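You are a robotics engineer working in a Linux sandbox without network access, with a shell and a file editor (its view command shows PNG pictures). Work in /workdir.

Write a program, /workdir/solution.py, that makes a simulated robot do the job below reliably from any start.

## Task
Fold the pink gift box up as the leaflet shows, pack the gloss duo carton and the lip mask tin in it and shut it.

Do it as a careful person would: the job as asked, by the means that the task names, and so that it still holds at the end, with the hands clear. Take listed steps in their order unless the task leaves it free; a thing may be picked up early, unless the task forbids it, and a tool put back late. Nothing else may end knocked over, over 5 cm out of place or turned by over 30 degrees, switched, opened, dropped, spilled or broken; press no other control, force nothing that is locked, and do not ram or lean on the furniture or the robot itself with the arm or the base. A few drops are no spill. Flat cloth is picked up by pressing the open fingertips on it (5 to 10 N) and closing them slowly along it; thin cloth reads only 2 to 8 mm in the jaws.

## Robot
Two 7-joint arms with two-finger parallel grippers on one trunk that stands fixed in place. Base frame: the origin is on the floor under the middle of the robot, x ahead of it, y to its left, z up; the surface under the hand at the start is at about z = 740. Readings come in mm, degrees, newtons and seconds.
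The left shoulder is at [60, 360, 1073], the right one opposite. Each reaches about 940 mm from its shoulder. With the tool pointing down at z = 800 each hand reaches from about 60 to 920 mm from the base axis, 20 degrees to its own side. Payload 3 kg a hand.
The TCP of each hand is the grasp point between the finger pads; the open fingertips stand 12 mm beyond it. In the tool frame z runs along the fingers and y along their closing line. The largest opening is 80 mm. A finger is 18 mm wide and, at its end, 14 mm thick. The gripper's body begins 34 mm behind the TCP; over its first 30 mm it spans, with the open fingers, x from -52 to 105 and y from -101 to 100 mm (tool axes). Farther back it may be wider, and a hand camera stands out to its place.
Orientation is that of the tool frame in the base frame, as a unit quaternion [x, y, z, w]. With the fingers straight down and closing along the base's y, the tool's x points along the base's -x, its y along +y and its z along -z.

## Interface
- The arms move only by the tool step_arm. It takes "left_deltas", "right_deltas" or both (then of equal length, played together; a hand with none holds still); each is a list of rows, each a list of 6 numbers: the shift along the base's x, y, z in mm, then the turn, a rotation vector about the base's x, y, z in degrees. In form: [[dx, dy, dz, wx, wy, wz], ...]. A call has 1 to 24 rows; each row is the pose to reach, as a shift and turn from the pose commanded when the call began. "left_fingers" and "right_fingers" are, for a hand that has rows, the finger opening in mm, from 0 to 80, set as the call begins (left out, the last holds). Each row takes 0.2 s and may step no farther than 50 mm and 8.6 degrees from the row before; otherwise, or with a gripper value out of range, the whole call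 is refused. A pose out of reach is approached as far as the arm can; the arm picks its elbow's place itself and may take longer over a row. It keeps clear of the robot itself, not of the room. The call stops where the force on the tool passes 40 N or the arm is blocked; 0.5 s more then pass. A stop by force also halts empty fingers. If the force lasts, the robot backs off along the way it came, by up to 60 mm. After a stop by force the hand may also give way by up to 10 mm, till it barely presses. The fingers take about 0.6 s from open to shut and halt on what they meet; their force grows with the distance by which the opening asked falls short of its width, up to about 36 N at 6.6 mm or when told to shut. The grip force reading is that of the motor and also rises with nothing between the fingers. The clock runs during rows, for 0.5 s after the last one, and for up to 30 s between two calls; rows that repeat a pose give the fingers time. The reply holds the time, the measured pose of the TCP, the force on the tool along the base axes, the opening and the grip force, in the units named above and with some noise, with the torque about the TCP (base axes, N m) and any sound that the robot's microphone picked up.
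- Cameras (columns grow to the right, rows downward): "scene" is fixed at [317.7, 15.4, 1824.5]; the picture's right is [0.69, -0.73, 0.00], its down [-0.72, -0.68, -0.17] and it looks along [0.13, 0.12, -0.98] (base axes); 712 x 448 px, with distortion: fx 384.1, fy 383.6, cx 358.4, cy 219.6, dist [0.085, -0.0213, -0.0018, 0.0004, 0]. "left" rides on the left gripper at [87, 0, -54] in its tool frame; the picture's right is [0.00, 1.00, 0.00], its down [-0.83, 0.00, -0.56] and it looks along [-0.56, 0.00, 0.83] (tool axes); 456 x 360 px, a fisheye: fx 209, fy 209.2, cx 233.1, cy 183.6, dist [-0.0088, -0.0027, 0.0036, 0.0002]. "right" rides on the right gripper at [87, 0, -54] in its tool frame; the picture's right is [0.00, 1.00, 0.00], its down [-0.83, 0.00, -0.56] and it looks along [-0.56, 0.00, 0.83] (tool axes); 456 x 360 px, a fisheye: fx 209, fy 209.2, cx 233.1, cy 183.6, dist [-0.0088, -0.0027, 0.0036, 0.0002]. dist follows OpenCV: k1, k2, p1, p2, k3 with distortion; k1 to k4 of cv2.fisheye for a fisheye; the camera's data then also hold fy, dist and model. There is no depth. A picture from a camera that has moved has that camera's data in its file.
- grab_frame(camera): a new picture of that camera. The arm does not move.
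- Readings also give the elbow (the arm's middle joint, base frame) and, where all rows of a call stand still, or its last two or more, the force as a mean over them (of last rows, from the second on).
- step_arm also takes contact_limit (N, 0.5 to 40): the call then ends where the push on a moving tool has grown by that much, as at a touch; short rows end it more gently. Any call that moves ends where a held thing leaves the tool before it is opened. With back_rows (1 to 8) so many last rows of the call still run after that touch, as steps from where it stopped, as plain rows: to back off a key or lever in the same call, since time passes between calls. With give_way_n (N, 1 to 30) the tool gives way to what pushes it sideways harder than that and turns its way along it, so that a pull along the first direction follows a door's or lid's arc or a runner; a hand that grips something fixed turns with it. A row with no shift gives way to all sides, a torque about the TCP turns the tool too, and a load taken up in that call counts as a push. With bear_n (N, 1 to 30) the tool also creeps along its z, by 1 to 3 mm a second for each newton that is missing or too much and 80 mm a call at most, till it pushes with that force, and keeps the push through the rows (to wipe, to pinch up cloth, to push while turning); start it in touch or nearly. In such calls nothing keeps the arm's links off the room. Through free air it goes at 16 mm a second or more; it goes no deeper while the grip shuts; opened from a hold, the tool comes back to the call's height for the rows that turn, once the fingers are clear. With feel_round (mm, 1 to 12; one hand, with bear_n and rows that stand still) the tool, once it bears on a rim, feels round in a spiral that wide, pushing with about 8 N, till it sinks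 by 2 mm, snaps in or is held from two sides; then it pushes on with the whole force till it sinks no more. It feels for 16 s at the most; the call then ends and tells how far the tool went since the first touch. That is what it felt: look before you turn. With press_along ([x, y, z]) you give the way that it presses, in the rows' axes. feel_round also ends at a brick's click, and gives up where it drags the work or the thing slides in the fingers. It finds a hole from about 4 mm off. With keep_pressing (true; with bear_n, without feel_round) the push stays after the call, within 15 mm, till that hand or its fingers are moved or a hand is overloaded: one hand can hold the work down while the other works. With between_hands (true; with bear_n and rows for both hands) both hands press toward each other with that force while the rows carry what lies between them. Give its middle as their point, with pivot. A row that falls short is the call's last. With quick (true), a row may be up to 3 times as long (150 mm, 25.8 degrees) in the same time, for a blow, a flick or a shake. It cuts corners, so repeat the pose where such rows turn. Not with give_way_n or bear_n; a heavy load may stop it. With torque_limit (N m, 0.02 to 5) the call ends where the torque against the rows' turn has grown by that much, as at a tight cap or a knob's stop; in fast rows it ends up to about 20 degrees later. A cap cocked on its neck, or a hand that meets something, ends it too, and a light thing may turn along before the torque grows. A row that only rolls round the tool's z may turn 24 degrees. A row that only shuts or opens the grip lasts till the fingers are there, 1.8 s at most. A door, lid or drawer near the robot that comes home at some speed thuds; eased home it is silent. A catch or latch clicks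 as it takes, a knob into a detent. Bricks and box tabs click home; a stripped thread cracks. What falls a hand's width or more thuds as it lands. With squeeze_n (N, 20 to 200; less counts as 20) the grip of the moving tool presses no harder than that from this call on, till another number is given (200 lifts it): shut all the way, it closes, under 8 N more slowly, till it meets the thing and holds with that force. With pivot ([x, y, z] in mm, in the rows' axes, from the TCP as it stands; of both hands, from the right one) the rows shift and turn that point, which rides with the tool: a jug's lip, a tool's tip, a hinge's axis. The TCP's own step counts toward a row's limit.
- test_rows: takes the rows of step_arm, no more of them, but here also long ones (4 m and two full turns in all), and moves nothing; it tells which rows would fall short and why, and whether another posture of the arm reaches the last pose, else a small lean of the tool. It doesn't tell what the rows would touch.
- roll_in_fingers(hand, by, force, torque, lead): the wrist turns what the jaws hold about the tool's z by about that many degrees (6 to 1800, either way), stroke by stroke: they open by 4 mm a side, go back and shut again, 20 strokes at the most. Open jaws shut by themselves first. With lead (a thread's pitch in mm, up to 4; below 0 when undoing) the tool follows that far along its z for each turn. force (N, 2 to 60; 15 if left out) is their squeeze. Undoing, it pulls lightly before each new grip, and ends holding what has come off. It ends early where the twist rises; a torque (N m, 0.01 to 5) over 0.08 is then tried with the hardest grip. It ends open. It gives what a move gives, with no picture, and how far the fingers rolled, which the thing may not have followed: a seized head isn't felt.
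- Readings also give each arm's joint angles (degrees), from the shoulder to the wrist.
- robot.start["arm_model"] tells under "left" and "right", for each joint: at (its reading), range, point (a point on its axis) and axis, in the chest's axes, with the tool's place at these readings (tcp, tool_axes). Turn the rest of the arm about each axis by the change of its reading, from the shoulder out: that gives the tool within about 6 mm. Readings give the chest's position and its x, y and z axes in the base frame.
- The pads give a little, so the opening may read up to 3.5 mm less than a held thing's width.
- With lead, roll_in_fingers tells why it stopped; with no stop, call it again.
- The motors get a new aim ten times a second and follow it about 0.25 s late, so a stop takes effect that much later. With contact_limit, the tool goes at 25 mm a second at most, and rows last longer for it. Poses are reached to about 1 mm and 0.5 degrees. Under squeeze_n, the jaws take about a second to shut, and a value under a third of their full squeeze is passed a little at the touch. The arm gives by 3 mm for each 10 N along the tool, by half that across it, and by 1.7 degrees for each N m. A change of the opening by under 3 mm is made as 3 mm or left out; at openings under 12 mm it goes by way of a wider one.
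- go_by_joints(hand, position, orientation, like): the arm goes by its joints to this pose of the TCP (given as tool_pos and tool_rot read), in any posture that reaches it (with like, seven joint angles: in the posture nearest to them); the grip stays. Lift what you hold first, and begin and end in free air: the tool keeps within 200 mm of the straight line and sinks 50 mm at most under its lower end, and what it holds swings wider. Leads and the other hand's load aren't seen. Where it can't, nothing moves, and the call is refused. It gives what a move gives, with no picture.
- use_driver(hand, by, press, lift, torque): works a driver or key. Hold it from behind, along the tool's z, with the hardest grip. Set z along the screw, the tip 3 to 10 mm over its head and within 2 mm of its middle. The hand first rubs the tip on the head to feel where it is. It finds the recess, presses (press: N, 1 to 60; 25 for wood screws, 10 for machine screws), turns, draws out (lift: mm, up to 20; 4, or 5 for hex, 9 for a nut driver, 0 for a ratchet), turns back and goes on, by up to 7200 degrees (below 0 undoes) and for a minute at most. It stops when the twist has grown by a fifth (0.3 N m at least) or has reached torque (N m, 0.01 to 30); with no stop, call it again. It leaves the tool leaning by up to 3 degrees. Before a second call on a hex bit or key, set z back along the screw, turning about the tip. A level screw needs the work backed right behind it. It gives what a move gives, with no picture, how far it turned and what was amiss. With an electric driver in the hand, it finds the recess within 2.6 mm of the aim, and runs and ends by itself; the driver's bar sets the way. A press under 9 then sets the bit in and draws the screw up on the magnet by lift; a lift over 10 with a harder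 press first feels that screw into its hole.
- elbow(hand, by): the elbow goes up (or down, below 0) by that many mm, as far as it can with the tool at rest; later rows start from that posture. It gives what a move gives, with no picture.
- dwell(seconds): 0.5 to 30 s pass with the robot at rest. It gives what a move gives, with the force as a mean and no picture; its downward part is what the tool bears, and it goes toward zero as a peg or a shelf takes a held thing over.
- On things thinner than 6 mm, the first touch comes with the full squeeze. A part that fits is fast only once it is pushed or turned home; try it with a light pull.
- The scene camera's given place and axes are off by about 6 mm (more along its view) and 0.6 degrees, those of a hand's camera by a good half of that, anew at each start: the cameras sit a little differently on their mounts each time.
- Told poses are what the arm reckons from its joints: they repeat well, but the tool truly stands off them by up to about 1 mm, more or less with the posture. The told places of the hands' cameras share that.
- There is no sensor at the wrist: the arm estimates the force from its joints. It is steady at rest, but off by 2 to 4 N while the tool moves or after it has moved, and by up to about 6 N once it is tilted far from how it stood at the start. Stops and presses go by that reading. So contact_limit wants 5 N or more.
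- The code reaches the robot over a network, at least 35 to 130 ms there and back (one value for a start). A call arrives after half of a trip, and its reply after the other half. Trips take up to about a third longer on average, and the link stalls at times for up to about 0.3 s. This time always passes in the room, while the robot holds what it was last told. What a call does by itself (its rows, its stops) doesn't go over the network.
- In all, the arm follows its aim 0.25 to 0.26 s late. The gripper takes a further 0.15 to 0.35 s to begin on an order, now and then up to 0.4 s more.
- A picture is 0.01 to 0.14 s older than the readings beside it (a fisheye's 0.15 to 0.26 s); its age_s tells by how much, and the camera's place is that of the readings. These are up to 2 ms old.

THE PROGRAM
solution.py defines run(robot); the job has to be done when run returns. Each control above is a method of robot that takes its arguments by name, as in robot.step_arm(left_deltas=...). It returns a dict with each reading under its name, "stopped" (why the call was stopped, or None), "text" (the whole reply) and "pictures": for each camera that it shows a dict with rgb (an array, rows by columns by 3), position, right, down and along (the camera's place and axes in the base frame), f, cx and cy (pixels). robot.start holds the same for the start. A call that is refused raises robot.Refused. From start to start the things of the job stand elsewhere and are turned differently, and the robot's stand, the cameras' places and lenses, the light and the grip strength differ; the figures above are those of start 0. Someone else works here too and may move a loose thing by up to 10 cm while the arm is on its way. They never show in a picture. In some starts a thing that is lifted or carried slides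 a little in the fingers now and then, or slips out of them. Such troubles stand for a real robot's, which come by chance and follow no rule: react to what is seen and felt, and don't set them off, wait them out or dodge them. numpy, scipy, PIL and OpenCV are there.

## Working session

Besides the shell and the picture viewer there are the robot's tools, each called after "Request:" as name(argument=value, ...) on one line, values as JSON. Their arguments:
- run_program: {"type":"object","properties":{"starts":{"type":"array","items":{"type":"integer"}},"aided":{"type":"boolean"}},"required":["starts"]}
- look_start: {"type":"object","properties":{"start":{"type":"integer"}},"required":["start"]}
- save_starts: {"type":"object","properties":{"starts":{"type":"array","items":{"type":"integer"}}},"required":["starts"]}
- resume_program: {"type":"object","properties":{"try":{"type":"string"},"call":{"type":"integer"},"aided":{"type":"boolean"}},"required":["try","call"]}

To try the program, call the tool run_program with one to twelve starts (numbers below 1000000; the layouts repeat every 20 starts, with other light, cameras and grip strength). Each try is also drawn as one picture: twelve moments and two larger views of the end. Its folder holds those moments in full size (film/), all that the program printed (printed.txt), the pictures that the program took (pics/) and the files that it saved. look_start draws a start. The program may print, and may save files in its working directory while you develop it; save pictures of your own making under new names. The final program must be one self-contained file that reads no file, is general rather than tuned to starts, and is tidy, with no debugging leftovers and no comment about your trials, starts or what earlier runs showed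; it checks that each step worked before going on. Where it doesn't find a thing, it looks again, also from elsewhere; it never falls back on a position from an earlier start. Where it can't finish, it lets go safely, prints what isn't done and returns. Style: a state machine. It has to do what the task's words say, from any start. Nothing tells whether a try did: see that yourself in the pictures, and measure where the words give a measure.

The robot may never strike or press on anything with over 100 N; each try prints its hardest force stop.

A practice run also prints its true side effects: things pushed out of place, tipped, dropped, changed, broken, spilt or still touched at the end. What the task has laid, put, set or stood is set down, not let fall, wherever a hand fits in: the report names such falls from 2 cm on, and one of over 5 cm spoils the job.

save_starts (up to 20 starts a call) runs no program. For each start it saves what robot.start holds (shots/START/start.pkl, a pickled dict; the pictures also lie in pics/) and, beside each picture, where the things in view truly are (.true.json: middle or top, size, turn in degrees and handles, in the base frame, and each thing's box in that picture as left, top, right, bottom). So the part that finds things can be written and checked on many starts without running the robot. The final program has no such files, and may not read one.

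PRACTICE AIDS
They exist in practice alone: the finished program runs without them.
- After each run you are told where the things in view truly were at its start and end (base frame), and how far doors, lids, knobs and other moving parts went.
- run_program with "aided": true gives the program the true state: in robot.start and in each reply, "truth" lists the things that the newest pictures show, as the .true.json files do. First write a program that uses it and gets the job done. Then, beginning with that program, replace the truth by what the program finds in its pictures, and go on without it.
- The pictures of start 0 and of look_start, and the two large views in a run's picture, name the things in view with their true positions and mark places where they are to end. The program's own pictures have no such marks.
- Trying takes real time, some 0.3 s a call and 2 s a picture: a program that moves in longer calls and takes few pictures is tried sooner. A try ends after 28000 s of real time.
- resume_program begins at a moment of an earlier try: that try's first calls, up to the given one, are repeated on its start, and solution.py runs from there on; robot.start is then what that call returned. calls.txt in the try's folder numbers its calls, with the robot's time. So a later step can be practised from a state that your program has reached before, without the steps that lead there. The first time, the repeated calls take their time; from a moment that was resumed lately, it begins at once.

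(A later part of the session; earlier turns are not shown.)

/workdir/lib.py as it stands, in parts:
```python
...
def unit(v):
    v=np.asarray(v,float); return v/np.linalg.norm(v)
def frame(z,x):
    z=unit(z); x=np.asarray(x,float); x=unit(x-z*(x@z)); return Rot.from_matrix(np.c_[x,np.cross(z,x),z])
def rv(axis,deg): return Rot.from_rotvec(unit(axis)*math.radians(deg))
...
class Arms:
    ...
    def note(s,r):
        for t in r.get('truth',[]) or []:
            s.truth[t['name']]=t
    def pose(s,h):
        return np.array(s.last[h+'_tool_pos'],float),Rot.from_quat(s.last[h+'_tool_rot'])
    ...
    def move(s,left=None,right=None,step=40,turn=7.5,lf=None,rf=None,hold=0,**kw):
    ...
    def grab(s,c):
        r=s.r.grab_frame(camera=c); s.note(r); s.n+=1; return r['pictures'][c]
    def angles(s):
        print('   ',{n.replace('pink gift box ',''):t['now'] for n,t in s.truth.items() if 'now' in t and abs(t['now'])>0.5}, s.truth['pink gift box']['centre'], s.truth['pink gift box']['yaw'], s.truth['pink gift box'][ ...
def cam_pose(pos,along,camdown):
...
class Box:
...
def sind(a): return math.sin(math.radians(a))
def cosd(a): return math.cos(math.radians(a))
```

View /workdir/tmp/a.png

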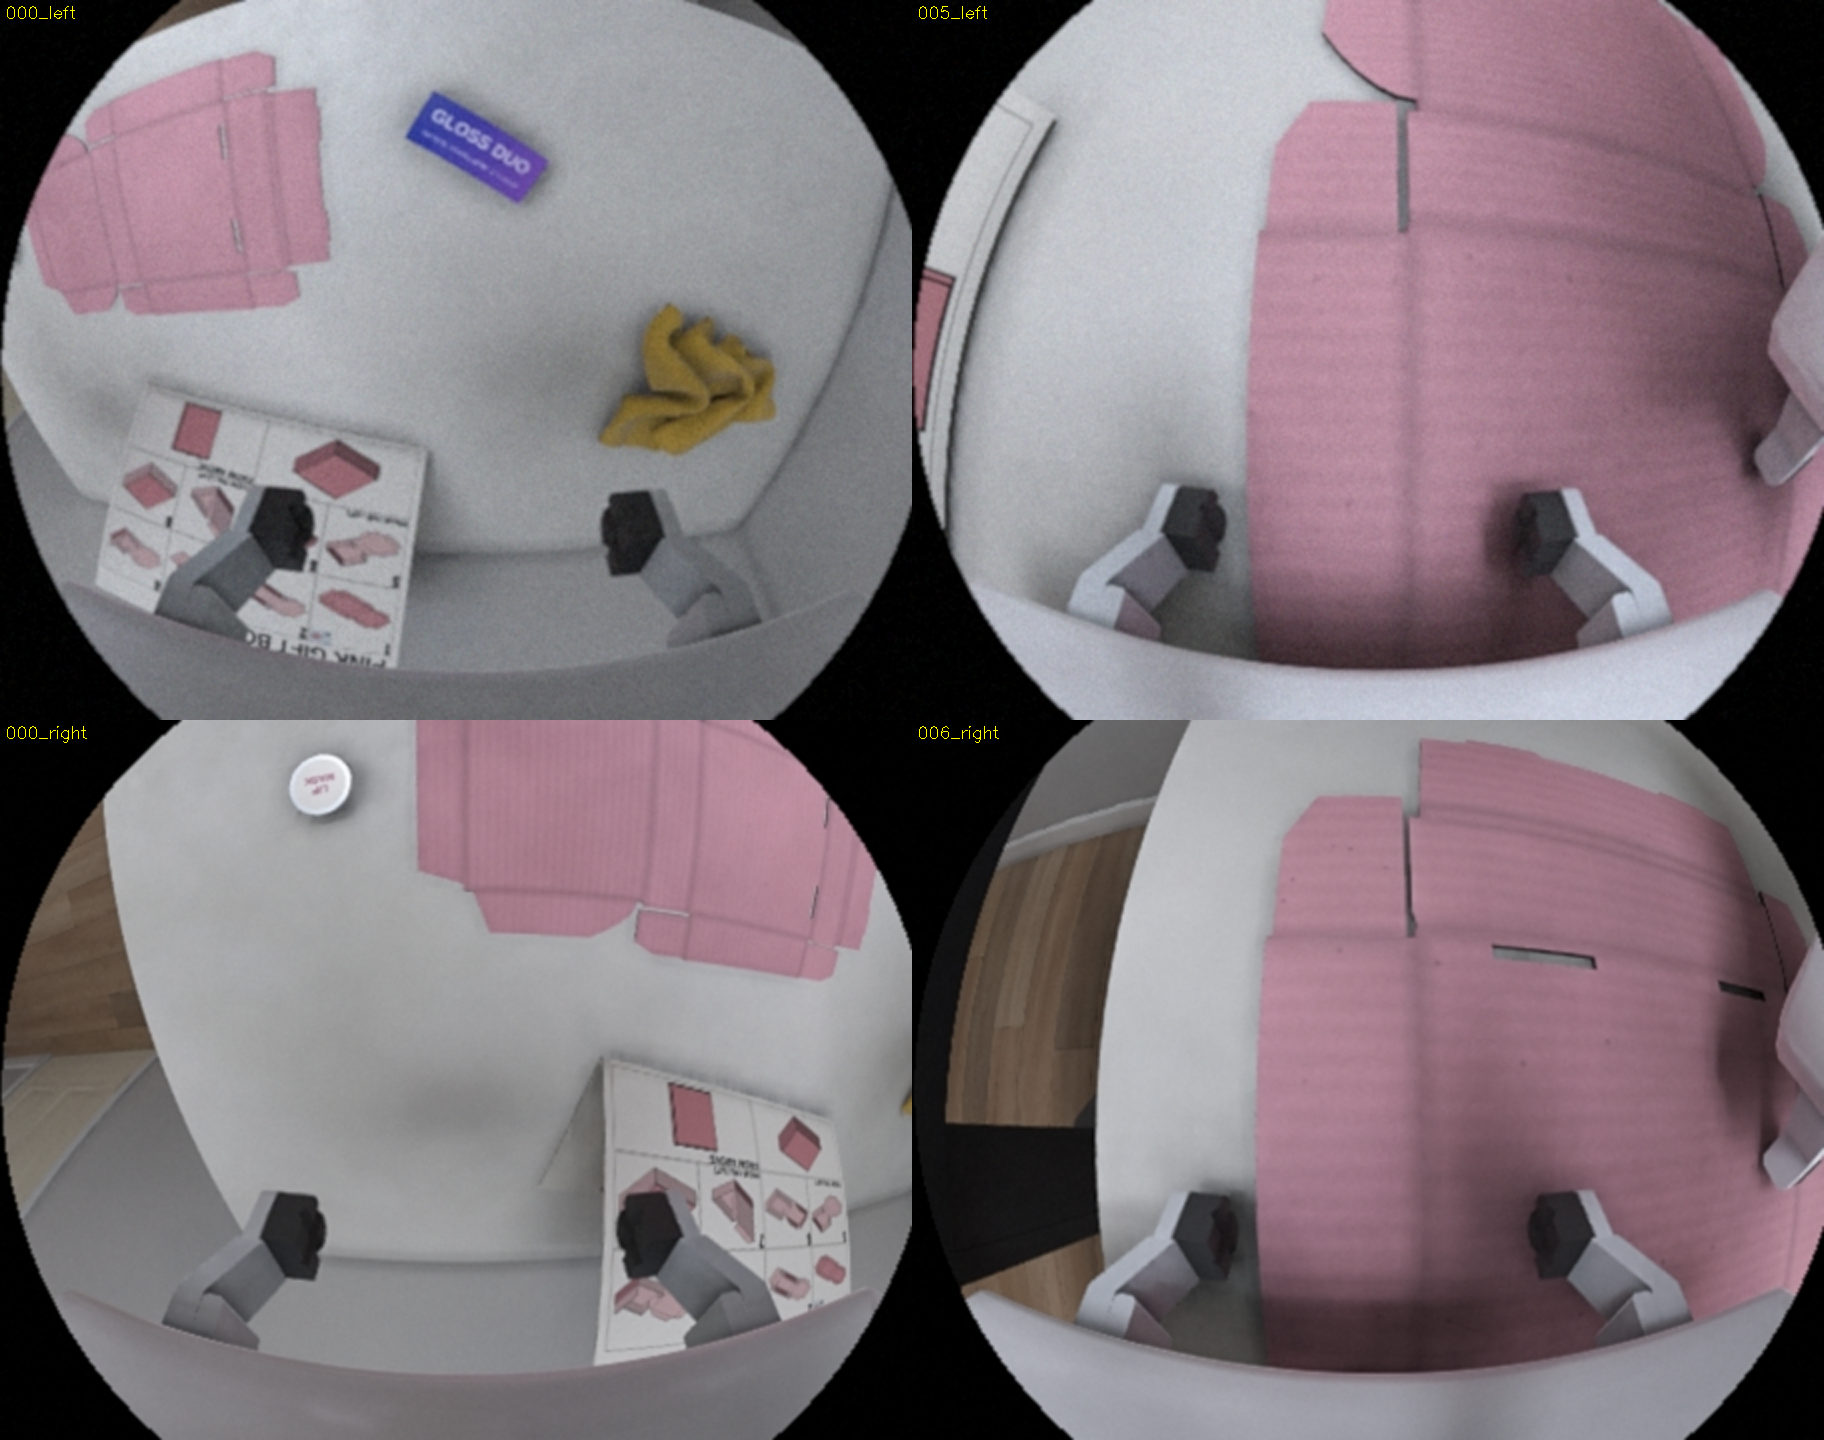

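```bash
cd /workdir && cat > solution.py <<'EOF'
import sys, os
sys.path.insert(0,'/workdir')
from lib import *
def run(robot):
    A=Arms(robot); B=Box(A)
    def ang(): return A.truth['pink gift box right side']['now'],A.truth['pink gift box left side']['now']
    at=(-9,-40,12)
    def tip(h):
        p,r=A.pose(h); return B.R.inv().apply(p+r.apply(at)-B.c)
    def rep(t):
        b=A.truth['pink gift box']
        print(A.n,t,'ang',ang(),'R',tip('right'),A.last['right_force'],'L',tip('left'),A.last['left_force'],b['centre'],b['yaw'],b['tilt'])
    g=35
    def T(h,u,z,roll,v=12):
        s=1 if h=='left' else -1
        R=B.R*rv([0,1,0],s*roll)*frame((0,-s*sind(g),-cosd(g)),(0,0,1))
        return B.p(s*u,s*v,z)-R.apply(at),R
    def both(L,**k):
        A.move(left=[T('left',*a) for a in L],right=[T('right',*a) for a in L],**k)
    both([(150,100,3,60)],lf=80,rf=80); rep('above')
    both([(146,8,3)]); rep('low')
    both([(142,-1,3)],step=2,hold=1); rep('at')
    both([(130,-1.5,3)],step=1.5,hold=1); rep('push')
    both([(128,4,-2)],step=1.5,hold=1); rep('up')
    both([(80+46*cosd(a),46*sind(a),-2) for a in range(10,50,5)],step=5,hold=1); rep('arc')
    both([(108,30,0,20)],step=5,hold=1); rep('arc')
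    for u in (102,96):
        both([(u,32,0,20)],step=2,turn=2,hold=1); rep(f'u{u}')
    for i in range(3):
        A.last=robot.dwell(seconds=10); A.note(A.last); rep('dwell')
    A.grab('scene');A.grab('left')
    both([(135,25,0)],step=5,hold=1); rep('off')
    for i in range(2):
        A.last=robot.dwell(seconds=10); A.note(A.last); rep('dwell')
    both([(135,100,0)],step=20,hold=1); both([(150,100,0)],step=20,hold=1,lf=0,rf=0)
    at=(-9,14,12)
    both([(140,22,10)],step=20,hold=1); rep('in')
    r=36
    def P(a): return (91+r*cosd(a)+2*sind(a),r*sind(a)+3-3*cosd(a),10)
    for a in (60,90,105,120,135,150,160,170,178):
        both([P(a)],step=3,hold=1); rep(f'a{a}')
        if a>=120:
            both([P(b) for b in range(a-10,40,-10)],step=8,hold=1); rep(f'off')
            both([P(b) for b in range(60,a,10)],step=8,hold=1)
    A.grab('scene')
EOF
```

```text
(no output)
```

Request:
run_program(starts=[0], aided=true)

```text
start 0: the program ran to its end; ended at 129 s after 42 calls; force stops 0; side effects: none; picture: runs/019_start0/film.png
truly, at the start (base frame, mm): pink gift box middle [541.0, 72.0, 741.0], turned 180.0 degrees; gloss duo carton middle [520.0, 392.0, 749.0], turned 59.0 degrees; pink gift box inside top [541.0, 70.0, 743.0], turned 180.0 degrees; lip mask tin middle [532.0, -317.0, 749.0], turned -88.0 degrees; pink gift box left lid wing middle [645.0, -135.0, 741.0], turned to 0.0 degrees (shut 90.0, open 0.0); pink gift box lid flap middle [541.0, -226.0, 741.0], turned to 0.0 degrees (shut 90.0, open 0.0); pink gift box lid middle [541.0, -132.0, 741.0], turned to 0.0 degrees (shut 90.0, open 0.0); pink gift box left back ear middle [655.0, -32.0, 741.0], turned to 0.0 degrees (shut 90.0, open 0.0); pink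 gift box back wall middle [541.0, -33.0, 741.0], turned to -0.0 degrees (shut 90.0, open 0.0); pink gift box inner wall middle [541.0, 227.0, 741.0], turned to 0.0 degrees (shut 90.0, open 0.0); pink gift box wall top middle [541.0, 202.0, 741.0], turned to -0.0 degrees (shut 90.0, open 0.0); pink gift box right lid wing middle [437.0, -134.0, 741.0], turned to 0.0 degrees (shut 90.0, open 0.0); pink gift box front wall middle [541.0, 176.0, 741.0], turned to -0.0 degrees (shut 90.0, open 0.0); pink gift box left front ear middle [655.0, 178.0, 741.0], turned to -0.0 degrees (shut 90.0, open 0.0); pink gift box left side middle [655.0, 72.0, 741.0], turned to 0.0 degrees (shut 90.0, open 0.0); pink gift box right back ear middle [427.0, -32.0, 741.0], turned to 0.0 degrees (shut 90.0, open 0.0)
truly, at the end (base frame, mm): pink gift box middle [551.0, 73.0, 742.0], turned -178.0 degrees; gloss duo carton middle [520.0, 392.0, 749.0], turned 59.0 degrees; pink gift box inside top [551.0, 71.0, 743.0], turned -178.0 degrees; lip mask tin middle [532.0, -317.0, 749.0], turned -88.0 degrees; pink gift box right side middle [439.0, 69.0, 750.0], turned to 20.9 degrees (shut 90.0, open 0.0); pink gift box left side middle [663.0, 76.0, 751.0], turned to 24.6 degrees (shut 90.0, open 0.0); pink gift box left front ear middle [660.0, 183.0, 751.0], turned to 0.0 degrees (shut 90.0, open 0.0); pink gift box front wall middle [548.0, 177.0, 742.0], turned to 0.1 degrees (shut 90.0, open 0.0); pink gift box right front ear middle [436.0, 176.0, 750.0], turned to 0.0 degrees (shut 90.0, open 0.0); pink gift box left back ear middle [666.0, -28.0, 751.0], turned to 0.0 degrees (shut 90.0, open 0.0); pink gift box back wall middle [554.0, -32.0, 742.0], turned to -0.0 degrees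 (shut 90.0, open 0.0); pink gift box wall top middle [547.0, 203.0, 742.0], turned to -0.0 degrees (shut 90.0, open 0.0); pink gift box inner wall middle [547.0, 228.0, 742.0], turned to -0.0 degrees (shut 90.0, open 0.0); pink gift box lid middle [557.0, -131.0, 741.0], turned to 0.0 degrees (shut 90.0, open 0.0); pink gift box left lid wing middle [661.0, -130.0, 742.0], turned to 0.0 degrees (shut 90.0, open 0.0); pink gift box lid flap middle [560.0, -225.0, 741.0], turned to 0.0 degrees (shut 90.0, open 0.0)
truly, parts that move: pink gift box left lid wing turns from 90 (shut) to 0 (open) degrees: 0 at the start, 0 to 0 on the way, 0 at the end; pink gift box lid flap turns from 90 (shut) to 0 (open) degrees: 0 at the start, 0 to 0 on the way, 0 at the end; pink gift box lid turns from 90 (shut) to 0 (open) degrees: 0 at the start, 0 to 0 on the way, 0 at the end; pink gift box left back ear turns from 90 (shut) to 0 (open) degrees: 0 at the start, 0 to 0 on the way, 0 at the end; pink gift box back wall turns from 90 (shut) to 0 (open) degrees: -0 at the start, -0 to 0.1 on the way, -0 at the end; pink gift box inner wall turns from 90 (shut) to 0 (open) degrees: 0 at the start, 0 to 0 on the way, -0 at the end; pink gift box wall top turns from 90 (shut) to 0 (open) degrees: -0 at the start, -0 to -0 on the way, -0 at the end; pink gift box right lid wing turns from 90 (shut) to 0 (open) degrees: 0 at the start, 0 to 0 on the way, 0 at the end
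-135.2  -12.7   25.5] [0.7, 0.7, -0.2] L [135.3  11.6  24.7] [-0.5, -0.9, 2.3] [551.0, 73.0, 741.0] -178.0 0
12 dwell ang (21.0, 25.1) R [-135.2  -12.8   25.5] [0.7, 0.8, -0.1] L [135.3  11.7  24.9] [-0.5, -0.8, 2.2] [551.0, 73.0, 741.0] -178.0 0
12 dwell ang (21.0, 25.1) R [-135.2  -12.8   25.5] [0.6, 0.8, 0.0] L [135.3  11.7  24.9] [-0.5, -0.8, 2.2] [551.0, 73.0, 741.0] -178.0 0
15 in ang (21.0, 24.6) R [-140.3  -12.    22.2] [1.5, 0.9, -0.2] L [139.8  12.3  22.1] [-0.2, -0.1, 1.6] [551.0, 73.0, 741.0] -178.0 0
16 a60 ang (21.0, 24.6) R [-111.3  -12.1   32.9] [2.2, -1.7, -1.4] L [110.9  11.6  32.3] [1.6, -0.4, 1.7] [551.0, 73.0, 741.0] -178.0 0
17 a90 ang (21.0, 24.6) R [-92.8 -12.6  38.5] [-0.1, -0.5, 0.6] L [93.4 11.7 38.8] [0.2, -0.1, 0.6] [551.0, 73.0, 741.0] -178.0 0
18 a105 ang (21.0, 24.6) R [-83.7 -12.5  39. ] [0.2, -1.3, 2.6] L [84.3 11.9 38. ] [-0.1, -0.2, 0.9] [551.0, 73.0, 741.0] -178.0 0
19 a120 ang (21.0, 24.6) R [-74.6 -12.1  36.3] [3.2, -0.2, -1.6] L [74.9 11.8 35.3] [0.2, -0.3, 1.5] [551.0, 73.0, 741.0] -178.0 0
20 off ang (21.0, 24.6) R [-115.3  -12.5   28.6] [3.7, 0.2, 0.2] L [116.   11.5  28.2] [0.8, -0.2, 2.0] [551.0, 73.0, 741.0] -178.0 0
22 a135 ang (21.0, 24.6) R [-67.2 -12.   30.4] [2.1, 1.5, -1.1] L [66.7 11.3 30.6] [0.4, 0.1, 2.0] [551.0, 73.0, 741.0] -178.0 0
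23 off ang (21.0, 24.6) R [-118.1  -12.3   26.9] [1.7, 0.0, 0.6] L [117.9  11.3  26.4] [0.5, 0.8, 2.3] [551.0, 73.0, 741.0] -178.0 0
25 a150 ang (21.0, 24.6) R [-60.5 -12.2  23.6] [1.8, -1.4, -0.4] L [60.4 11.4 23.6] [-0.5, 0.4, 2.9] [551.0, 73.0, 741.0] -178.0 0
26 off ang (21.0, 24.6) R [-115.8  -12.5   28.9] [1.5, -0.2, -0.5] L [115.5  11.6  28.5] [0.3, 0.7, 1.3] [551.0, 73.0, 741.0] -178.0 0
28 a160 ang (21.0, 24.6) R [-57.2 -12.3  18.3] [1.5, 1.6, -0.2] L [58.2 11.7 18.5] [0.7, 0.2, 2.9] [551.0, 73.0, 741.0] -178.0 0
29 off ang (21.0, 24.6) R [-115.6  -12.6   28.8] [1.4, 0.9, -1.5] L [115.9  12.   28.5] [1.1, -0.7, 1.2] [551.0, 73.0, 741.0] -178.0 0
31 a170 ang (21.0, 24.6) R [-55.5 -12.6  12.5] [0.4, -0.9, 0.7] L [56.2 11.7 12. ] [1.1, 0.0, 1.9] [551.0, 73.0, 741.0] -178.0 0
32 off ang (21.0, 24.6) R [-115.1  -12.5   29.1] [0.7, 1.5, -0.5] L [115.6  11.6  28.8] [0.3, -0.5, 1.2] [551.0, 73.0, 741.0] -178.0 0
34 a178 ang (20.9, 24.6) R [-55.3 -12.1   8.1] [0.7, -1.4, 2.7] L [55.4 11.8  7.5] [1.5, 0.2, 2.6] [551.0, 73.0, 741.0] -178.0 0
35 off ang (20.9, 24.6) R [-115.9  -12.2   27.9] [2.7, 0.4, 0.0] L [116.6  11.6  28. ] [1.3, -0.2, 1.8] [551.0, 73.0, 742.0] -178.0 0
```

```bash
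cd /workdir && head -17 runs/019_start0/printed.txt
```

```text
1 above ang (0.0, 0.0) R [-150.1  -59.6  100.2] [2.6, 0.6, 1.8] L [150.3  59.5 100.2] [0.4, 0.1, 1.9] [541.0, 72.0, 741.0] 180.0 0
2 low ang (0.0, 0.0) R [-146.3  -12.2    8.7] [2.4, -0.7, 0.6] L [146.3  11.4   8.3] [0.3, 1.3, 2.6] [541.0, 72.0, 741.0] 180.0 0
3 at ang (0.0, 0.0) R [-142.4  -11.7    0.7] [1.0, 1.1, 2.8] L [142.5  11.2   0.6] [-0.5, 0.8, 4.9] [541.0, 72.0, 741.0] 180.0 0
4 push ang (-0.0, 0.1) R [-136.4  -12.4    0.6] [-14.0, -4.3, 7.0] L [134.8  14.3   0.6] [13.5, 0.8, 1.6] [540.0, 73.0, 741.0] -180.0 0
5 up ang (6.9, 8.9) R [-135.1  -11.6    6.1] [-18.8, -1.7, 8.3] L [135.2  15.5   7.4] [19.2, 1.4, 1.8] [541.0, 74.0, 741.0] -180.0 0
6 arc ang (49.7, 55.7) R [-118.6  -11.3   34.9] [-13.0, -0.8, 7.7] L [118.4  16.1  37.8] [11.0, 2.5, 9.9] [543.0, 74.0, 741.0] -179.0 0
7 arc ang (21.0, 25.1) R [-108.   -20.1   30.2] [-0.1, 0.1, 0.3] L [107.9  19.8  29.7] [1.0, 0.3, 0.9] [551.0, 73.0, 741.0] -178.0 0
8 u102 ang (21.0, 25.1) R [-102.1  -20.2   32.4] [1.3, 0.1, 0.7] L [102.3  19.2  32.2] [0.9, 0.7, 1.3] [551.0, 73.0, 741.0] -178.0 0
9 u96 ang (21.0, 25.1) R [-96.6 -20.4  32.7] [1.7, 0.8, -1.1] L [96.1 19.7 32.2] [-0.1, 0.2, 1.4] [551.0, 73.0, 741.0] -178.0 0
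9 dwell ang (21.0, 25.1) R [-96.5 -20.4  32.8] [1.7, 0.8, -1.1] L [96.  19.6 32.1] [-0.1, 0.1, 1.4] [551.0, 73.0, 741.0] -178.0 0
9 dwell ang (21.0, 25.1) R [-96.5 -20.4  32.8] [1.7, 0.8, -1.1] L [96.  19.6 32.1] [-0.1, 0.0, 1.4] [551.0, 73.0, 741.0] -178.0 0
9 dwell ang (21.0, 25.1) R [-96.5 -20.4  32.8] [1.7, 0.9, -1.1] L [96.  19.6 32.1] [-0.1, 0.1, 1.4] [551.0, 73.0, 741.0] -178.0 0
12 off ang (21.0, 25.1) R [-135.2  -12.7   25.5] [0.7, 0.7, -0.2] L [135.3  11.6  24.7] [-0.5, -0.9, 2.3] [551.0, 73.0, 741.0] -178.0 0
12 dwell ang (21.0, 25.1) R [-135.2  -12.8   25.5] [0.7, 0.8, -0.1] L [135.3  11.7  24.9] [-0.5, -0.8, 2.2] [551.0, 73.0, 741.0] -178.0 0
12 dwell ang (21.0, 25.1) R [-135.2  -12.8   25.5] [0.6, 0.8, 0.0] L [135.3  11.7  24.9] [-0.5, -0.8, 2.2] [551.0, 73.0, 741.0] -178.0 0
15 in ang (21.0, 24.6) R [-140.3  -12.    22.2] [1.5, 0.9, -0.2] L [139.8  12.3  22.1] [-0.2, -0.1, 1.6] [551.0, 73.0, 741.0] -178.0 0
16 a60 ang (21.0, 24.6) R [-111.3  -12.1   32.9] [2.2, -1.7, -1.4] L [110.9  11.6  32.3] [1.6, -0.4, 1.7] [551.0, 73.0, 741.0] -178.0 0
```

```bash
cd /workdir && python3 - <<'EOF'
s=open('solution.py').read()
s=s.replace("""    both([(108,30,0,20)],step=5,hold=1); rep('arc')
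    for u in (102,96):
        both([(u,32,0,20)],step=2,turn=2,hold=1); rep(f'u{u}')
""","""    both([(128,28,0),(142,15,8),(145,6,12)],step=5,hold=1); rep('off')
    for a in range(20,100,10):
        r=46-min(10,(a-20)/3); d=10-min(10,(a-20)/5)
        z=min(46*sind(a)-10,34)
        u=91+46*cosd(a)-(46*sind(a)-z)*np.tan(np.radians(min(12,90-a)))-3+3*sind(a)
        both([(u,z,12,12+(a-20)/7)],step=2,turn=2,hold=1); rep(f'a{a}')
""")
open('solution.py','w').write(s)
EOF
```

```text
(no output)
```

Request:
run_program(starts=[0], aided=true)

```text
start 0: the program ran to its end; ended at 141 s after 48 calls; force stops 0; side effects: none; picture: runs/020_start0/film.png
truly, at the start (base frame, mm): pink gift box middle [541.0, 72.0, 741.0], turned 180.0 degrees; gloss duo carton middle [520.0, 392.0, 749.0], turned 59.0 degrees; pink gift box inside top [541.0, 70.0, 743.0], turned 180.0 degrees; lip mask tin middle [532.0, -317.0, 749.0], turned -88.0 degrees; pink gift box left lid wing middle [645.0, -135.0, 741.0], turned to 0.0 degrees (shut 90.0, open 0.0); pink gift box lid flap middle [541.0, -226.0, 741.0], turned to 0.0 degrees (shut 90.0, open 0.0); pink gift box lid middle [541.0, -132.0, 741.0], turned to 0.0 degrees (shut 90.0, open 0.0); pink gift box left back ear middle [655.0, -32.0, 741.0], turned to 0.0 degrees (shut 90.0, open 0.0); pink gift box back wall middle [541.0, -33.0, 741.0], turned to -0.0 degrees (shut 90.0, open 0.0); pink gift box inner wall middle [541.0, 227.0, 741.0], turned to 0.0 degrees (shut 90.0, open 0.0); pink gift box wall top middle [541.0, 202.0, 741.0], turned to -0.0 degrees (shut 90.0, open 0.0); pink gift box right lid wing middle [437.0, -134.0, 741.0], turned to 0.0 degrees (shut 90.0, open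 0.0); pink gift box front wall middle [541.0, 176.0, 741.0], turned to -0.0 degrees (shut 90.0, open 0.0); pink gift box left front ear middle [655.0, 178.0, 741.0], turned to -0.0 degrees (shut 90.0, open 0.0); pink gift box left side middle [655.0, 72.0, 741.0], turned to 0.0 degrees (shut 90.0, open 0.0); pink gift box right back ear middle [427.0, -32.0, 741.0], turned to 0.0 degrees (shut 90.0, open 0.0)
truly, at the end (base frame, mm): pink gift box middle [482.0, 58.0, 741.0], turned -167.0 degrees; gloss duo carton middle [520.0, 392.0, 749.0], turned 59.0 degrees; pink gift box inside top [482.0, 56.0, 743.0], turned -167.0 degrees; lip mask tin middle [532.0, -317.0, 749.0], turned -88.0 degrees; pink gift box left side middle [583.0, 81.0, 761.0], turned to 58.6 degrees (shut 90.0, open 0.0); pink gift box right side middle [375.0, 33.0, 755.0], turned to 37.7 degrees (shut 90.0, open 0.0); pink gift box front wall middle [459.0, 159.0, 742.0], turned to 0.0 degrees (shut 90.0, open 0.0); pink gift box left back ear middle [605.0, -20.0, 761.0], turned to 0.0 degrees (shut 90.0, open 0.0); pink gift box back wall middle [505.0, -44.0, 741.0], turned to 0.0 degrees (shut 90.0, open 0.0); pink gift box left front ear middle [559.0, 185.0, 761.0], turned to 0.0 degrees (shut 90.0, open 0.0); pink gift box wall top middle [453.0, 185.0, 742.0], turned to -0.0 degrees (shut 90.0, open 0.0); pink gift box right front ear middle [351.0, 137.0, 755.0], turned to 0.0 degrees (shut 90.0, open 0.0); pink gift box inner wall middle [447.0, 209.0, 742.0], turned to -0.0 degrees (shut 90.0, open 0.0); pink gift box left lid wing middle [629.0, -120.0, 742.0], turned to 0.4 degrees (shut 90.0, open 0.0); pink gift box lid middle [527.0, -141.0, 741.0], turned to -0.0 degrees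 (shut 90.0, open 0.0); pink gift box right lid wing middle [426.0, -167.0, 741.0], turned to 0.0 degrees (shut 90.0, open 0.0)
truly, parts that move: pink gift box left lid wing turns from 90 (shut) to 0 (open) degrees: 0 at the start, 0 to 0.4 on the way, 0.4 at the end; pink gift box lid flap turns from 90 (shut) to 0 (open) degrees: 0 at the start, 0 to 0 on the way, 0 at the end; pink gift box lid turns from 90 (shut) to 0 (open) degrees: 0 at the start, 0 to 0 on the way, -0 at the end; pink gift box left back ear turns from 90 (shut) to 0 (open) degrees: 0 at the start, 0 to 0 on the way, 0 at the end; pink gift box back wall turns from 90 (shut) to 0 (open) degrees: -0 at the start, -0.1 to 0.7 on the way, 0 at the end; pink gift box inner wall turns from 90 (shut) to 0 (open) degrees: 0 at the start, 0 to 0 on the way, -0 at the end; pink gift box wall top turns from 90 (shut) to 0 (open) degrees: -0 at the start, -0 to -0 on the way, -0 at the end; pink gift box right lid wing turns from 90 (shut) to 0 (open) degrees: 0 at the start, 0 to 0 on the way, 0 at the end
R [-135.3  -12.6   24.9] [3.1, -0.6, 0.9] L [135.   11.7  25.2] [0.2, -0.2, 2.3] [552.0, 74.0, 742.0] -176.0 0
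18 dwell ang (38.2, 67.0) R [-135.3  -12.6   24.9] [3.1, -0.6, 0.9] L [134.9  11.7  25.1] [0.3, -0.2, 2.3] [552.0, 74.0, 742.0] -176.0 0
18 dwell ang (38.2, 67.0) R [-135.3  -12.6   24.9] [3.1, -0.6, 0.8] L [134.9  11.7  25.1] [0.2, -0.2, 2.3] [552.0, 74.0, 742.0] -176.0 0
21 in ang (38.2, 67.0) R [-140.   -12.3   22. ] [1.9, 0.1, 0.1] L [140.   11.4  21.8] [0.4, -0.7, 1.2] [552.0, 74.0, 742.0] -176.0 0
22 a60 ang (38.1, 67.0) R [-110.5  -11.8   33. ] [2.0, -0.5, -1.2] L [110.9  11.1  32.9] [0.9, 0.0, 2.0] [543.0, 73.0, 742.0] -175.0 0
23 a90 ang (37.8, 67.3) R [-92.7 -11.7  38.8] [0.9, -0.1, 1.3] L [94.  11.3 39.3] [1.0, 1.0, 2.1] [526.0, 71.0, 741.0] -173.0 0
24 a105 ang (37.8, 67.2) R [-83.3 -12.5  38.2] [2.1, 0.0, 0.3] L [83.7 11.4 39.3] [1.0, 0.1, 2.5] [516.0, 68.0, 742.0] -172.0 0
25 a120 ang (37.7, 67.1) R [-74.6 -12.   35.9] [1.7, -0.3, -0.1] L [74.8 11.4 35.2] [0.8, 0.7, 2.5] [507.0, 66.0, 742.0] -171.0 0
26 off ang (37.7, 67.0) R [-115.8  -12.    28.8] [2.3, 1.0, -0.6] L [115.5  11.   29.2] [-0.1, -0.1, 2.6] [507.0, 66.0, 741.0] -171.0 0
28 a135 ang (37.7, 67.0) R [-67.4 -12.1  31. ] [1.4, -1.5, 0.8] L [67.1 11.6 31.1] [-0.3, 0.8, 1.6] [500.0, 64.0, 742.0] -170.0 0
29 off ang (37.7, 67.0) R [-118.   -12.1   26.3] [3.4, -0.8, 1.1] L [117.8  11.6  26.5] [0.8, 0.3, 1.4] [500.0, 64.0, 742.0] -170.0 0
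31 a150 ang (37.7, 66.9) R [-60.5 -12.2  23.9] [2.4, 1.6, 1.2] L [60.8 11.6 23.4] [0.8, 0.0, 1.5] [496.0, 63.0, 742.0] -170.0 0
32 off ang (37.7, 66.9) R [-115.6  -12.    29.2] [3.2, -1.0, -1.0] L [115.7  11.3  28.6] [-0.1, -0.4, 1.4] [496.0, 63.0, 742.0] -170.0 0
34 a160 ang (37.7, 67.0) R [-57.7 -12.2  18.6] [1.5, 0.7, -1.5] L [57.9 11.6 18.3] [1.0, -0.3, 1.8] [492.0, 62.0, 742.0] -169.0 0
35 off ang (37.7, 66.9) R [-115.4  -12.2   29.5] [2.6, 0.3, 1.3] L [115.   11.4  29. ] [0.7, -0.7, 1.7] [492.0, 62.0, 742.0] -169.0 0
37 a170 ang (37.7, 58.8) R [-55.8 -12.3  12.2] [2.3, -0.5, -1.5] L [56.4 11.6 13.6] [2.4, -0.4, 4.2] [485.0, 59.0, 741.0] -168.0 0
38 off ang (37.7, 58.6) R [-115.7  -12.2   28.9] [0.3, -1.1, 0.9] L [115.8  11.5  28.6] [-0.5, -0.4, 1.7] [485.0, 59.0, 741.0] -168.0 0
40 a178 ang (37.7, 58.6) R [-54.6 -11.9   7.8] [2.2, 1.3, 2.3] L [54.7 11.6  7.5] [-0.1, 0.0, 1.8] [482.0, 58.0, 741.0] -167.0 0
41 off ang (37.7, 58.6) R [-116.7  -11.9   28.4] [2.2, -1.5, -1.6] L [116.8  11.3  27.7] [-0.6, 0.2, 1.0] [482.0, 58.0, 741.0] -167.0 0
```

```bash
cd /workdir && head -23 runs/020_start0/printed.txt
```

```text
1 above ang (0.0, 0.0) R [-150.1  -59.6  100.2] [2.6, 0.6, 1.8] L [150.3  59.5 100.2] [0.4, 0.1, 1.9] [541.0, 72.0, 741.0] 180.0 0
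2 low ang (0.0, 0.0) R [-146.3  -12.2    8.7] [2.4, -0.7, 0.6] L [146.3  11.4   8.3] [0.3, 1.3, 2.6] [541.0, 72.0, 741.0] 180.0 0
3 at ang (0.0, 0.0) R [-142.4  -11.7    0.7] [1.0, 1.1, 2.8] L [142.5  11.2   0.6] [-0.5, 0.8, 4.9] [541.0, 72.0, 741.0] 180.0 0
4 push ang (-0.0, 0.1) R [-136.4  -12.4    0.6] [-14.0, -4.3, 7.0] L [134.8  14.3   0.6] [13.5, 0.8, 1.6] [540.0, 73.0, 741.0] -180.0 0
5 up ang (6.9, 8.9) R [-135.1  -11.6    6.1] [-18.8, -1.7, 8.3] L [135.2  15.5   7.4] [19.2, 1.4, 1.8] [541.0, 74.0, 741.0] -180.0 0
6 arc ang (49.7, 55.7) R [-118.6  -11.3   34.9] [-13.0, -0.8, 7.7] L [118.4  16.1  37.8] [11.0, 2.5, 9.9] [543.0, 74.0, 741.0] -179.0 0
7 off ang (21.0, 21.4) R [-144.9  -11.8    6. ] [1.8, 0.2, 1.2] L [144.8  11.9   6.2] [-0.1, 0.2, 2.2] [546.0, 74.0, 741.0] -180.0 0
8 a20 ang (21.4, 22.7) R [-131.3  -12.1    5.8] [-1.7, -0.8, 0.3] L [131.2  12.2   6.5] [2.7, -0.3, 2.3] [541.0, 73.0, 741.0] -179.0 0
9 a30 ang (29.1, 31.9) R [-128.6  -14.    12.4] [-1.7, -1.4, -0.2] L [128.7  13.4  13.3] [2.8, 0.2, 1.6] [542.0, 73.0, 742.0] -178.0 0
10 a40 ang (36.3, 42.7) R [-124.5  -14.6   19. ] [-2.7, -0.3, -0.4] L [124.8  15.1  20.3] [3.5, 0.4, 0.6] [542.0, 73.0, 743.0] -178.0 1
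11 a50 ang (44.5, 52.8) R [-119.4  -16.4   24.8] [-2.1, -1.1, -2.2] L [119.6  16.2  26.6] [4.8, -0.4, 1.8] [543.0, 73.0, 744.0] -177.0 1
12 a60 ang (49.7, 67.6) R [-113.3  -17.8   29.6] [-2.6, 0.2, -0.6] L [112.7  17.2  30.7] [4.9, 0.1, 2.6] [546.0, 73.0, 744.0] -176.0 1
13 a70 ang (50.3, 86.8) R [-106.1  -18.8   33. ] [-3.1, -1.3, -0.3] L [105.3  18.7  34. ] [5.0, 0.4, 2.4] [552.0, 74.0, 745.0] -175.0 2
14 a80 ang (53.9, 107.3) R [-98.8 -20.9  33.8] [-2.8, 0.5, 0.7] L [98.5 20.4 34.6] [5.7, -0.1, 2.1] [557.0, 75.0, 745.0] -174.0 2
15 a90 ang (67.2, 113.8) R [-92.3 -22.   33.6] [-2.3, -1.0, 0.8] L [91.9 22.2 34.5] [5.4, 0.2, 1.6] [556.0, 75.0, 743.0] -173.0 1
15 dwell ang (67.5, 113.7) R [-92.1 -22.   34.2] [-1.7, -0.3, 0.9] L [91.9 22.1 34.4] [4.8, 0.1, 1.7] [556.0, 75.0, 744.0] -173.0 1
15 dwell ang (67.5, 113.7) R [-92.1 -22.   34.2] [-1.6, -0.3, 0.9] L [91.9 22.1 34.4] [4.8, 0.2, 1.7] [556.0, 75.0, 744.0] -173.0 1
15 dwell ang (67.5, 113.7) R [-92.1 -22.   34.2] [-1.6, -0.4, 1.1] L [91.9 22.1 34.4] [4.8, 0.2, 1.6] [556.0, 75.0, 744.0] -173.0 1
18 off ang (38.2, 67.0) R [-135.3  -12.6   24.9] [3.1, -0.6, 0.9] L [135.   11.7  25.2] [0.2, -0.2, 2.3] [552.0, 74.0, 742.0] -176.0 0
18 dwell ang (38.2, 67.0) R [-135.3  -12.6   24.9] [3.1, -0.6, 0.9] L [134.9  11.7  25.1] [0.3, -0.2, 2.3] [552.0, 74.0, 742.0] -176.0 0
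18 dwell ang (38.2, 67.0) R [-135.3  -12.6   24.9] [3.1, -0.6, 0.8] L [134.9  11.7  25.1] [0.2, -0.2, 2.3] [552.0, 74.0, 742.0] -176.0 0
21 in ang (38.2, 67.0) R [-140.   -12.3   22. ] [1.9, 0.1, 0.1] L [140.   11.4  21.8] [0.4, -0.7, 1.2] [552.0, 74.0, 742.0] -176.0 0
22 a60 ang (38.1, 67.0) R [-110.5  -11.8   33. ] [2.0, -0.5, -1.2] L [110.9  11.1  32.9] [0.9, 0.0, 2.0] [543.0, 73.0, 742.0] -175.0 0
```

```bash
cd /workdir && cat >> lib.py <<'EOF'

class Frame:
    """box frame: u away from the robot, v toward the front wall"""
    def __init__(s,A):
        t=A.truth['pink gift box']; s.c=np.array(t['centre'][:2]+[740.])
        a=math.radians(t['yaw']+180); v=np.array([-math.sin(a),math.cos(a),0]); s.m=1 if v[1]>0 else -1
        s.M=np.c_[np.array([v[1],-v[0],0])*s.m,v,[0,0,1]]
        s.F,s.L=('left','right') if s.m>0 else ('right','left')
    def p(s,*uvz): return s.c+s.M@np.array(uvz,float)
    def loc(s,p): return s.M.T@(p-s.c)
    def tool(s,uvz,z,x,ax=0,ay=0,side=(1,0,0),az=12):
        z=unit(z); x=np.asarray(x,float); x=unit(x-z*(x@z)); y=np.cross(z,x); y*=np.sign(y@np.asarray(side,float))
        return s.p(*(np.array(uvz,float)-ax*x-ay*y-az*z)),frame(s.M@z,s.M@x)
    def std(s,h,uvz,lean=35,roll=0,ax=-9,ay=0):
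        """hand leaning to its own end of the blank, camera on top; roll>0 leans it toward +u; ay along +u"""
        e=1 if h==s.F else -1; R=rv([0,1,0],roll)
        return s.tool(uvz,R.apply([0,-e*sind(lean),-cosd(lean)]),R.apply([0,-e*cosd(lean),sind(lean)]),ax,ay)
    def home(s,uvz,lean=0,ax=0,ay=0,pitch=0):
        """closing along v, camera toward the robot; lean>0 leans it toward +v; ay along +v"""
        R=rv([1,0,0],-lean)*rv([0,1,0],pitch)
        return s.tool(uvz,R.apply([0,0,-1]),R.apply([-1,0,0]),ax,ay,(0,1,0))
class Job:
    def __init__(s,robot):
        s.r=robot; s.A=Arms(robot); s.B=Frame(s.A); s.F,s.L=s.B.F,s.B.L
    def loc(s): s.B=Frame(s.A); return s.B
    def mv(s,ways,fingers={},**k):
        return s.A.move(lf=fingers.get('left'),rf=fingers.get('right'),**ways,**k)
    def force(s,h): return s.B.M.T@np.array(s.A.last[h+'_force'])
    def tip(s,h):
        p,r=s.A.pose(h); return s.B.loc(p+r.apply([0,0,12]))
    def rep(s,t,*names):
        T=s.A.truth; b=T['pink gift box']
        an={n.replace('pink gift box ',''):x['now'] for n,x in T.items() if 'now' in x and (abs(x['now'])>1.5 and not names or any(k in n for k in names))}
        short=lambda n:''.join(w[0] for w in n.split()[:-1])+n.split()[-1]
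        print(s.A.n,t,' '.join(f'{short(n)}={v:.0f}' for n,v in sorted(an.items())),'| F',s.tip(s.F),s.force(s.F),'L',s.tip(s.L),s.force(s.L),b['centre'],b['yaw'],b['tilt'])
    def hold(s,h,u,v,n=18,lean=42,w=60,z0=3.3):
        B=s.B
        s.mv({h:B.std(h,(u,v,70),lean)},{h:w}); s.mv({h:B.std(h,(u,v,z0+4),lean)})
        f0=s.force(h)[2]; z=z0-n/6
        for i in range(5):
            s.mv({h:B.std(h,(u,v,z),lean)},step=3,hold=1); f=s.force(h)[2]-f0
            if f>n-2.5: break
            z-=max(0.7,(n-f)/5)
    def up(s,h,dz=80,dv=0):
        p,r=s.A.cmd[h]; s.mv({h:[(p+[0,0,10],r),(p+[0,0,dz]+s.B.M[:,1]*dv,r)]})
    def squeeze(s,v,hinge,length):
        B=s.B; F,L=s.F,s.L; edge=hinge+length
        def both(W,**k):
            s.mv({h:[B.std(h,(e*u,v+e*dv,z),35,e*roll,ay=e*40) for u,z,roll,dv in W] for h,e in ((F,1),(L,-1))},**k)
        both([(edge+13,100,3,60)],fingers={F:80,L:80})
        both([(edge+9,8,3,10)]); both([(edge+5,-1,3,10)],step=2,hold=1)
        both([(edge-7,-1.5,3,10)],step=1.5,hold=1); s.rep('push')
        both([(edge-9,4,-2,10)],step=1.5); 
        both([(hinge-11+length*cosd(a),length*sind(a),-2,10) for a in range(10,45,5)],step=5,hold=1); s.rep('arc')
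        both([(edge+4,length*sind(40),0,10),(edge+10,70,0,40)],step=10); s.rep('off')
    def fold_side(s,h,e,v,hinge,length,top=150,w=60):
        B=s.B; P=lambda u,z,roll=12:B.std(h,(e*u,v,z),35,e*roll,ay=e*w/2)
        s.mv({h:[P(hinge+length+10,75)]},{h:w}); s.mv({h:P(hinge+length+8,5)})
        W=[]
        for a in range(20,91,10):
            z=min(max(5,length*sind(a)-10),length-11)
            W.append(P(hinge+length*cosd(a)-(length*sind(a)-z)*np.tan(np.radians(min(12,90-a)))-2+4*sind(a),z))
        s.mv({h:W},step=5,hold=1); s.rep('90')
        r=length-11
        W=[P(hinge+r*cosd(a)+2*sind(a),r*sind(a)+2-2*cosd(a)) for a in np.linspace(100,top,6)]
        s.mv({h:W},step=5,hold=2); s.rep('top')
        s.mv({h:W[::-1]+[P(hinge+10,r),P(hinge+22,r),P(hinge+22,75)]},step=8); s.rep('off')
    def fold_ear(s,h,e,end,r=38,top=150):
        B=s.B
        def P(a,z=30,off=16):
            return B.std(h,(e*(90-r*sind(a)+off*cosd(a)),end*(78.5+r*cosd(a)+off*sind(a)),z),30,ax=0)
        s.mv({h:P(0,90,30)},{h:0}); s.mv({h:P(0,30,30)})
        s.mv({h:[P(a) for a in range(0,91,10)]},step=10,hold=1); s.rep('ear90')
        W=[P(a) for a in np.linspace(100,top,6)]
        s.mv({h:W},step=10,hold=2); s.rep('top')
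        s.mv({h:W[::-1]+[P(90),P(80),P(70),P(70,90)]},step=15); s.rep('off')
EOF
cat > solution.py <<'EOF'
import sys, os
sys.path.insert(0,'/workdir')
from lib import *
def run(robot):
    J=Job(robot); F,L=J.F,J.L
    J.squeeze(0,91,46); J.A.grab('scene'); J.loc()
    J.mv({L:J.B.std(L,(0,-80,100))})
    J.hold(F,0,114); J.rep('hold')
    J.fold_side(L,-1,10,91,46); J.fold_side(L,1,10,91,46)
    J.A.grab(L)
    J.mv({L:J.B.std(L,(0,-114,90))}); J.up(F); J.A.grab('scene'); J.loc(); J.rep('sides')
    J.hold(L,0,-114); J.rep('hold')
    J.fold_ear(F,-1,1); J.fold_ear(F,1,1)
    J.up(L); J.A.grab('scene'); J.loc()
    J.hold(F,0,100); J.rep('hold')
    J.fold_ear(L,-1,-1); J.fold_ear(L,1,-1)
    J.up(F); J.A.grab('scene'); J.A.grab(F); J.A.grab(L); J.rep('ears')
EOF
```

```text
(no output)
```

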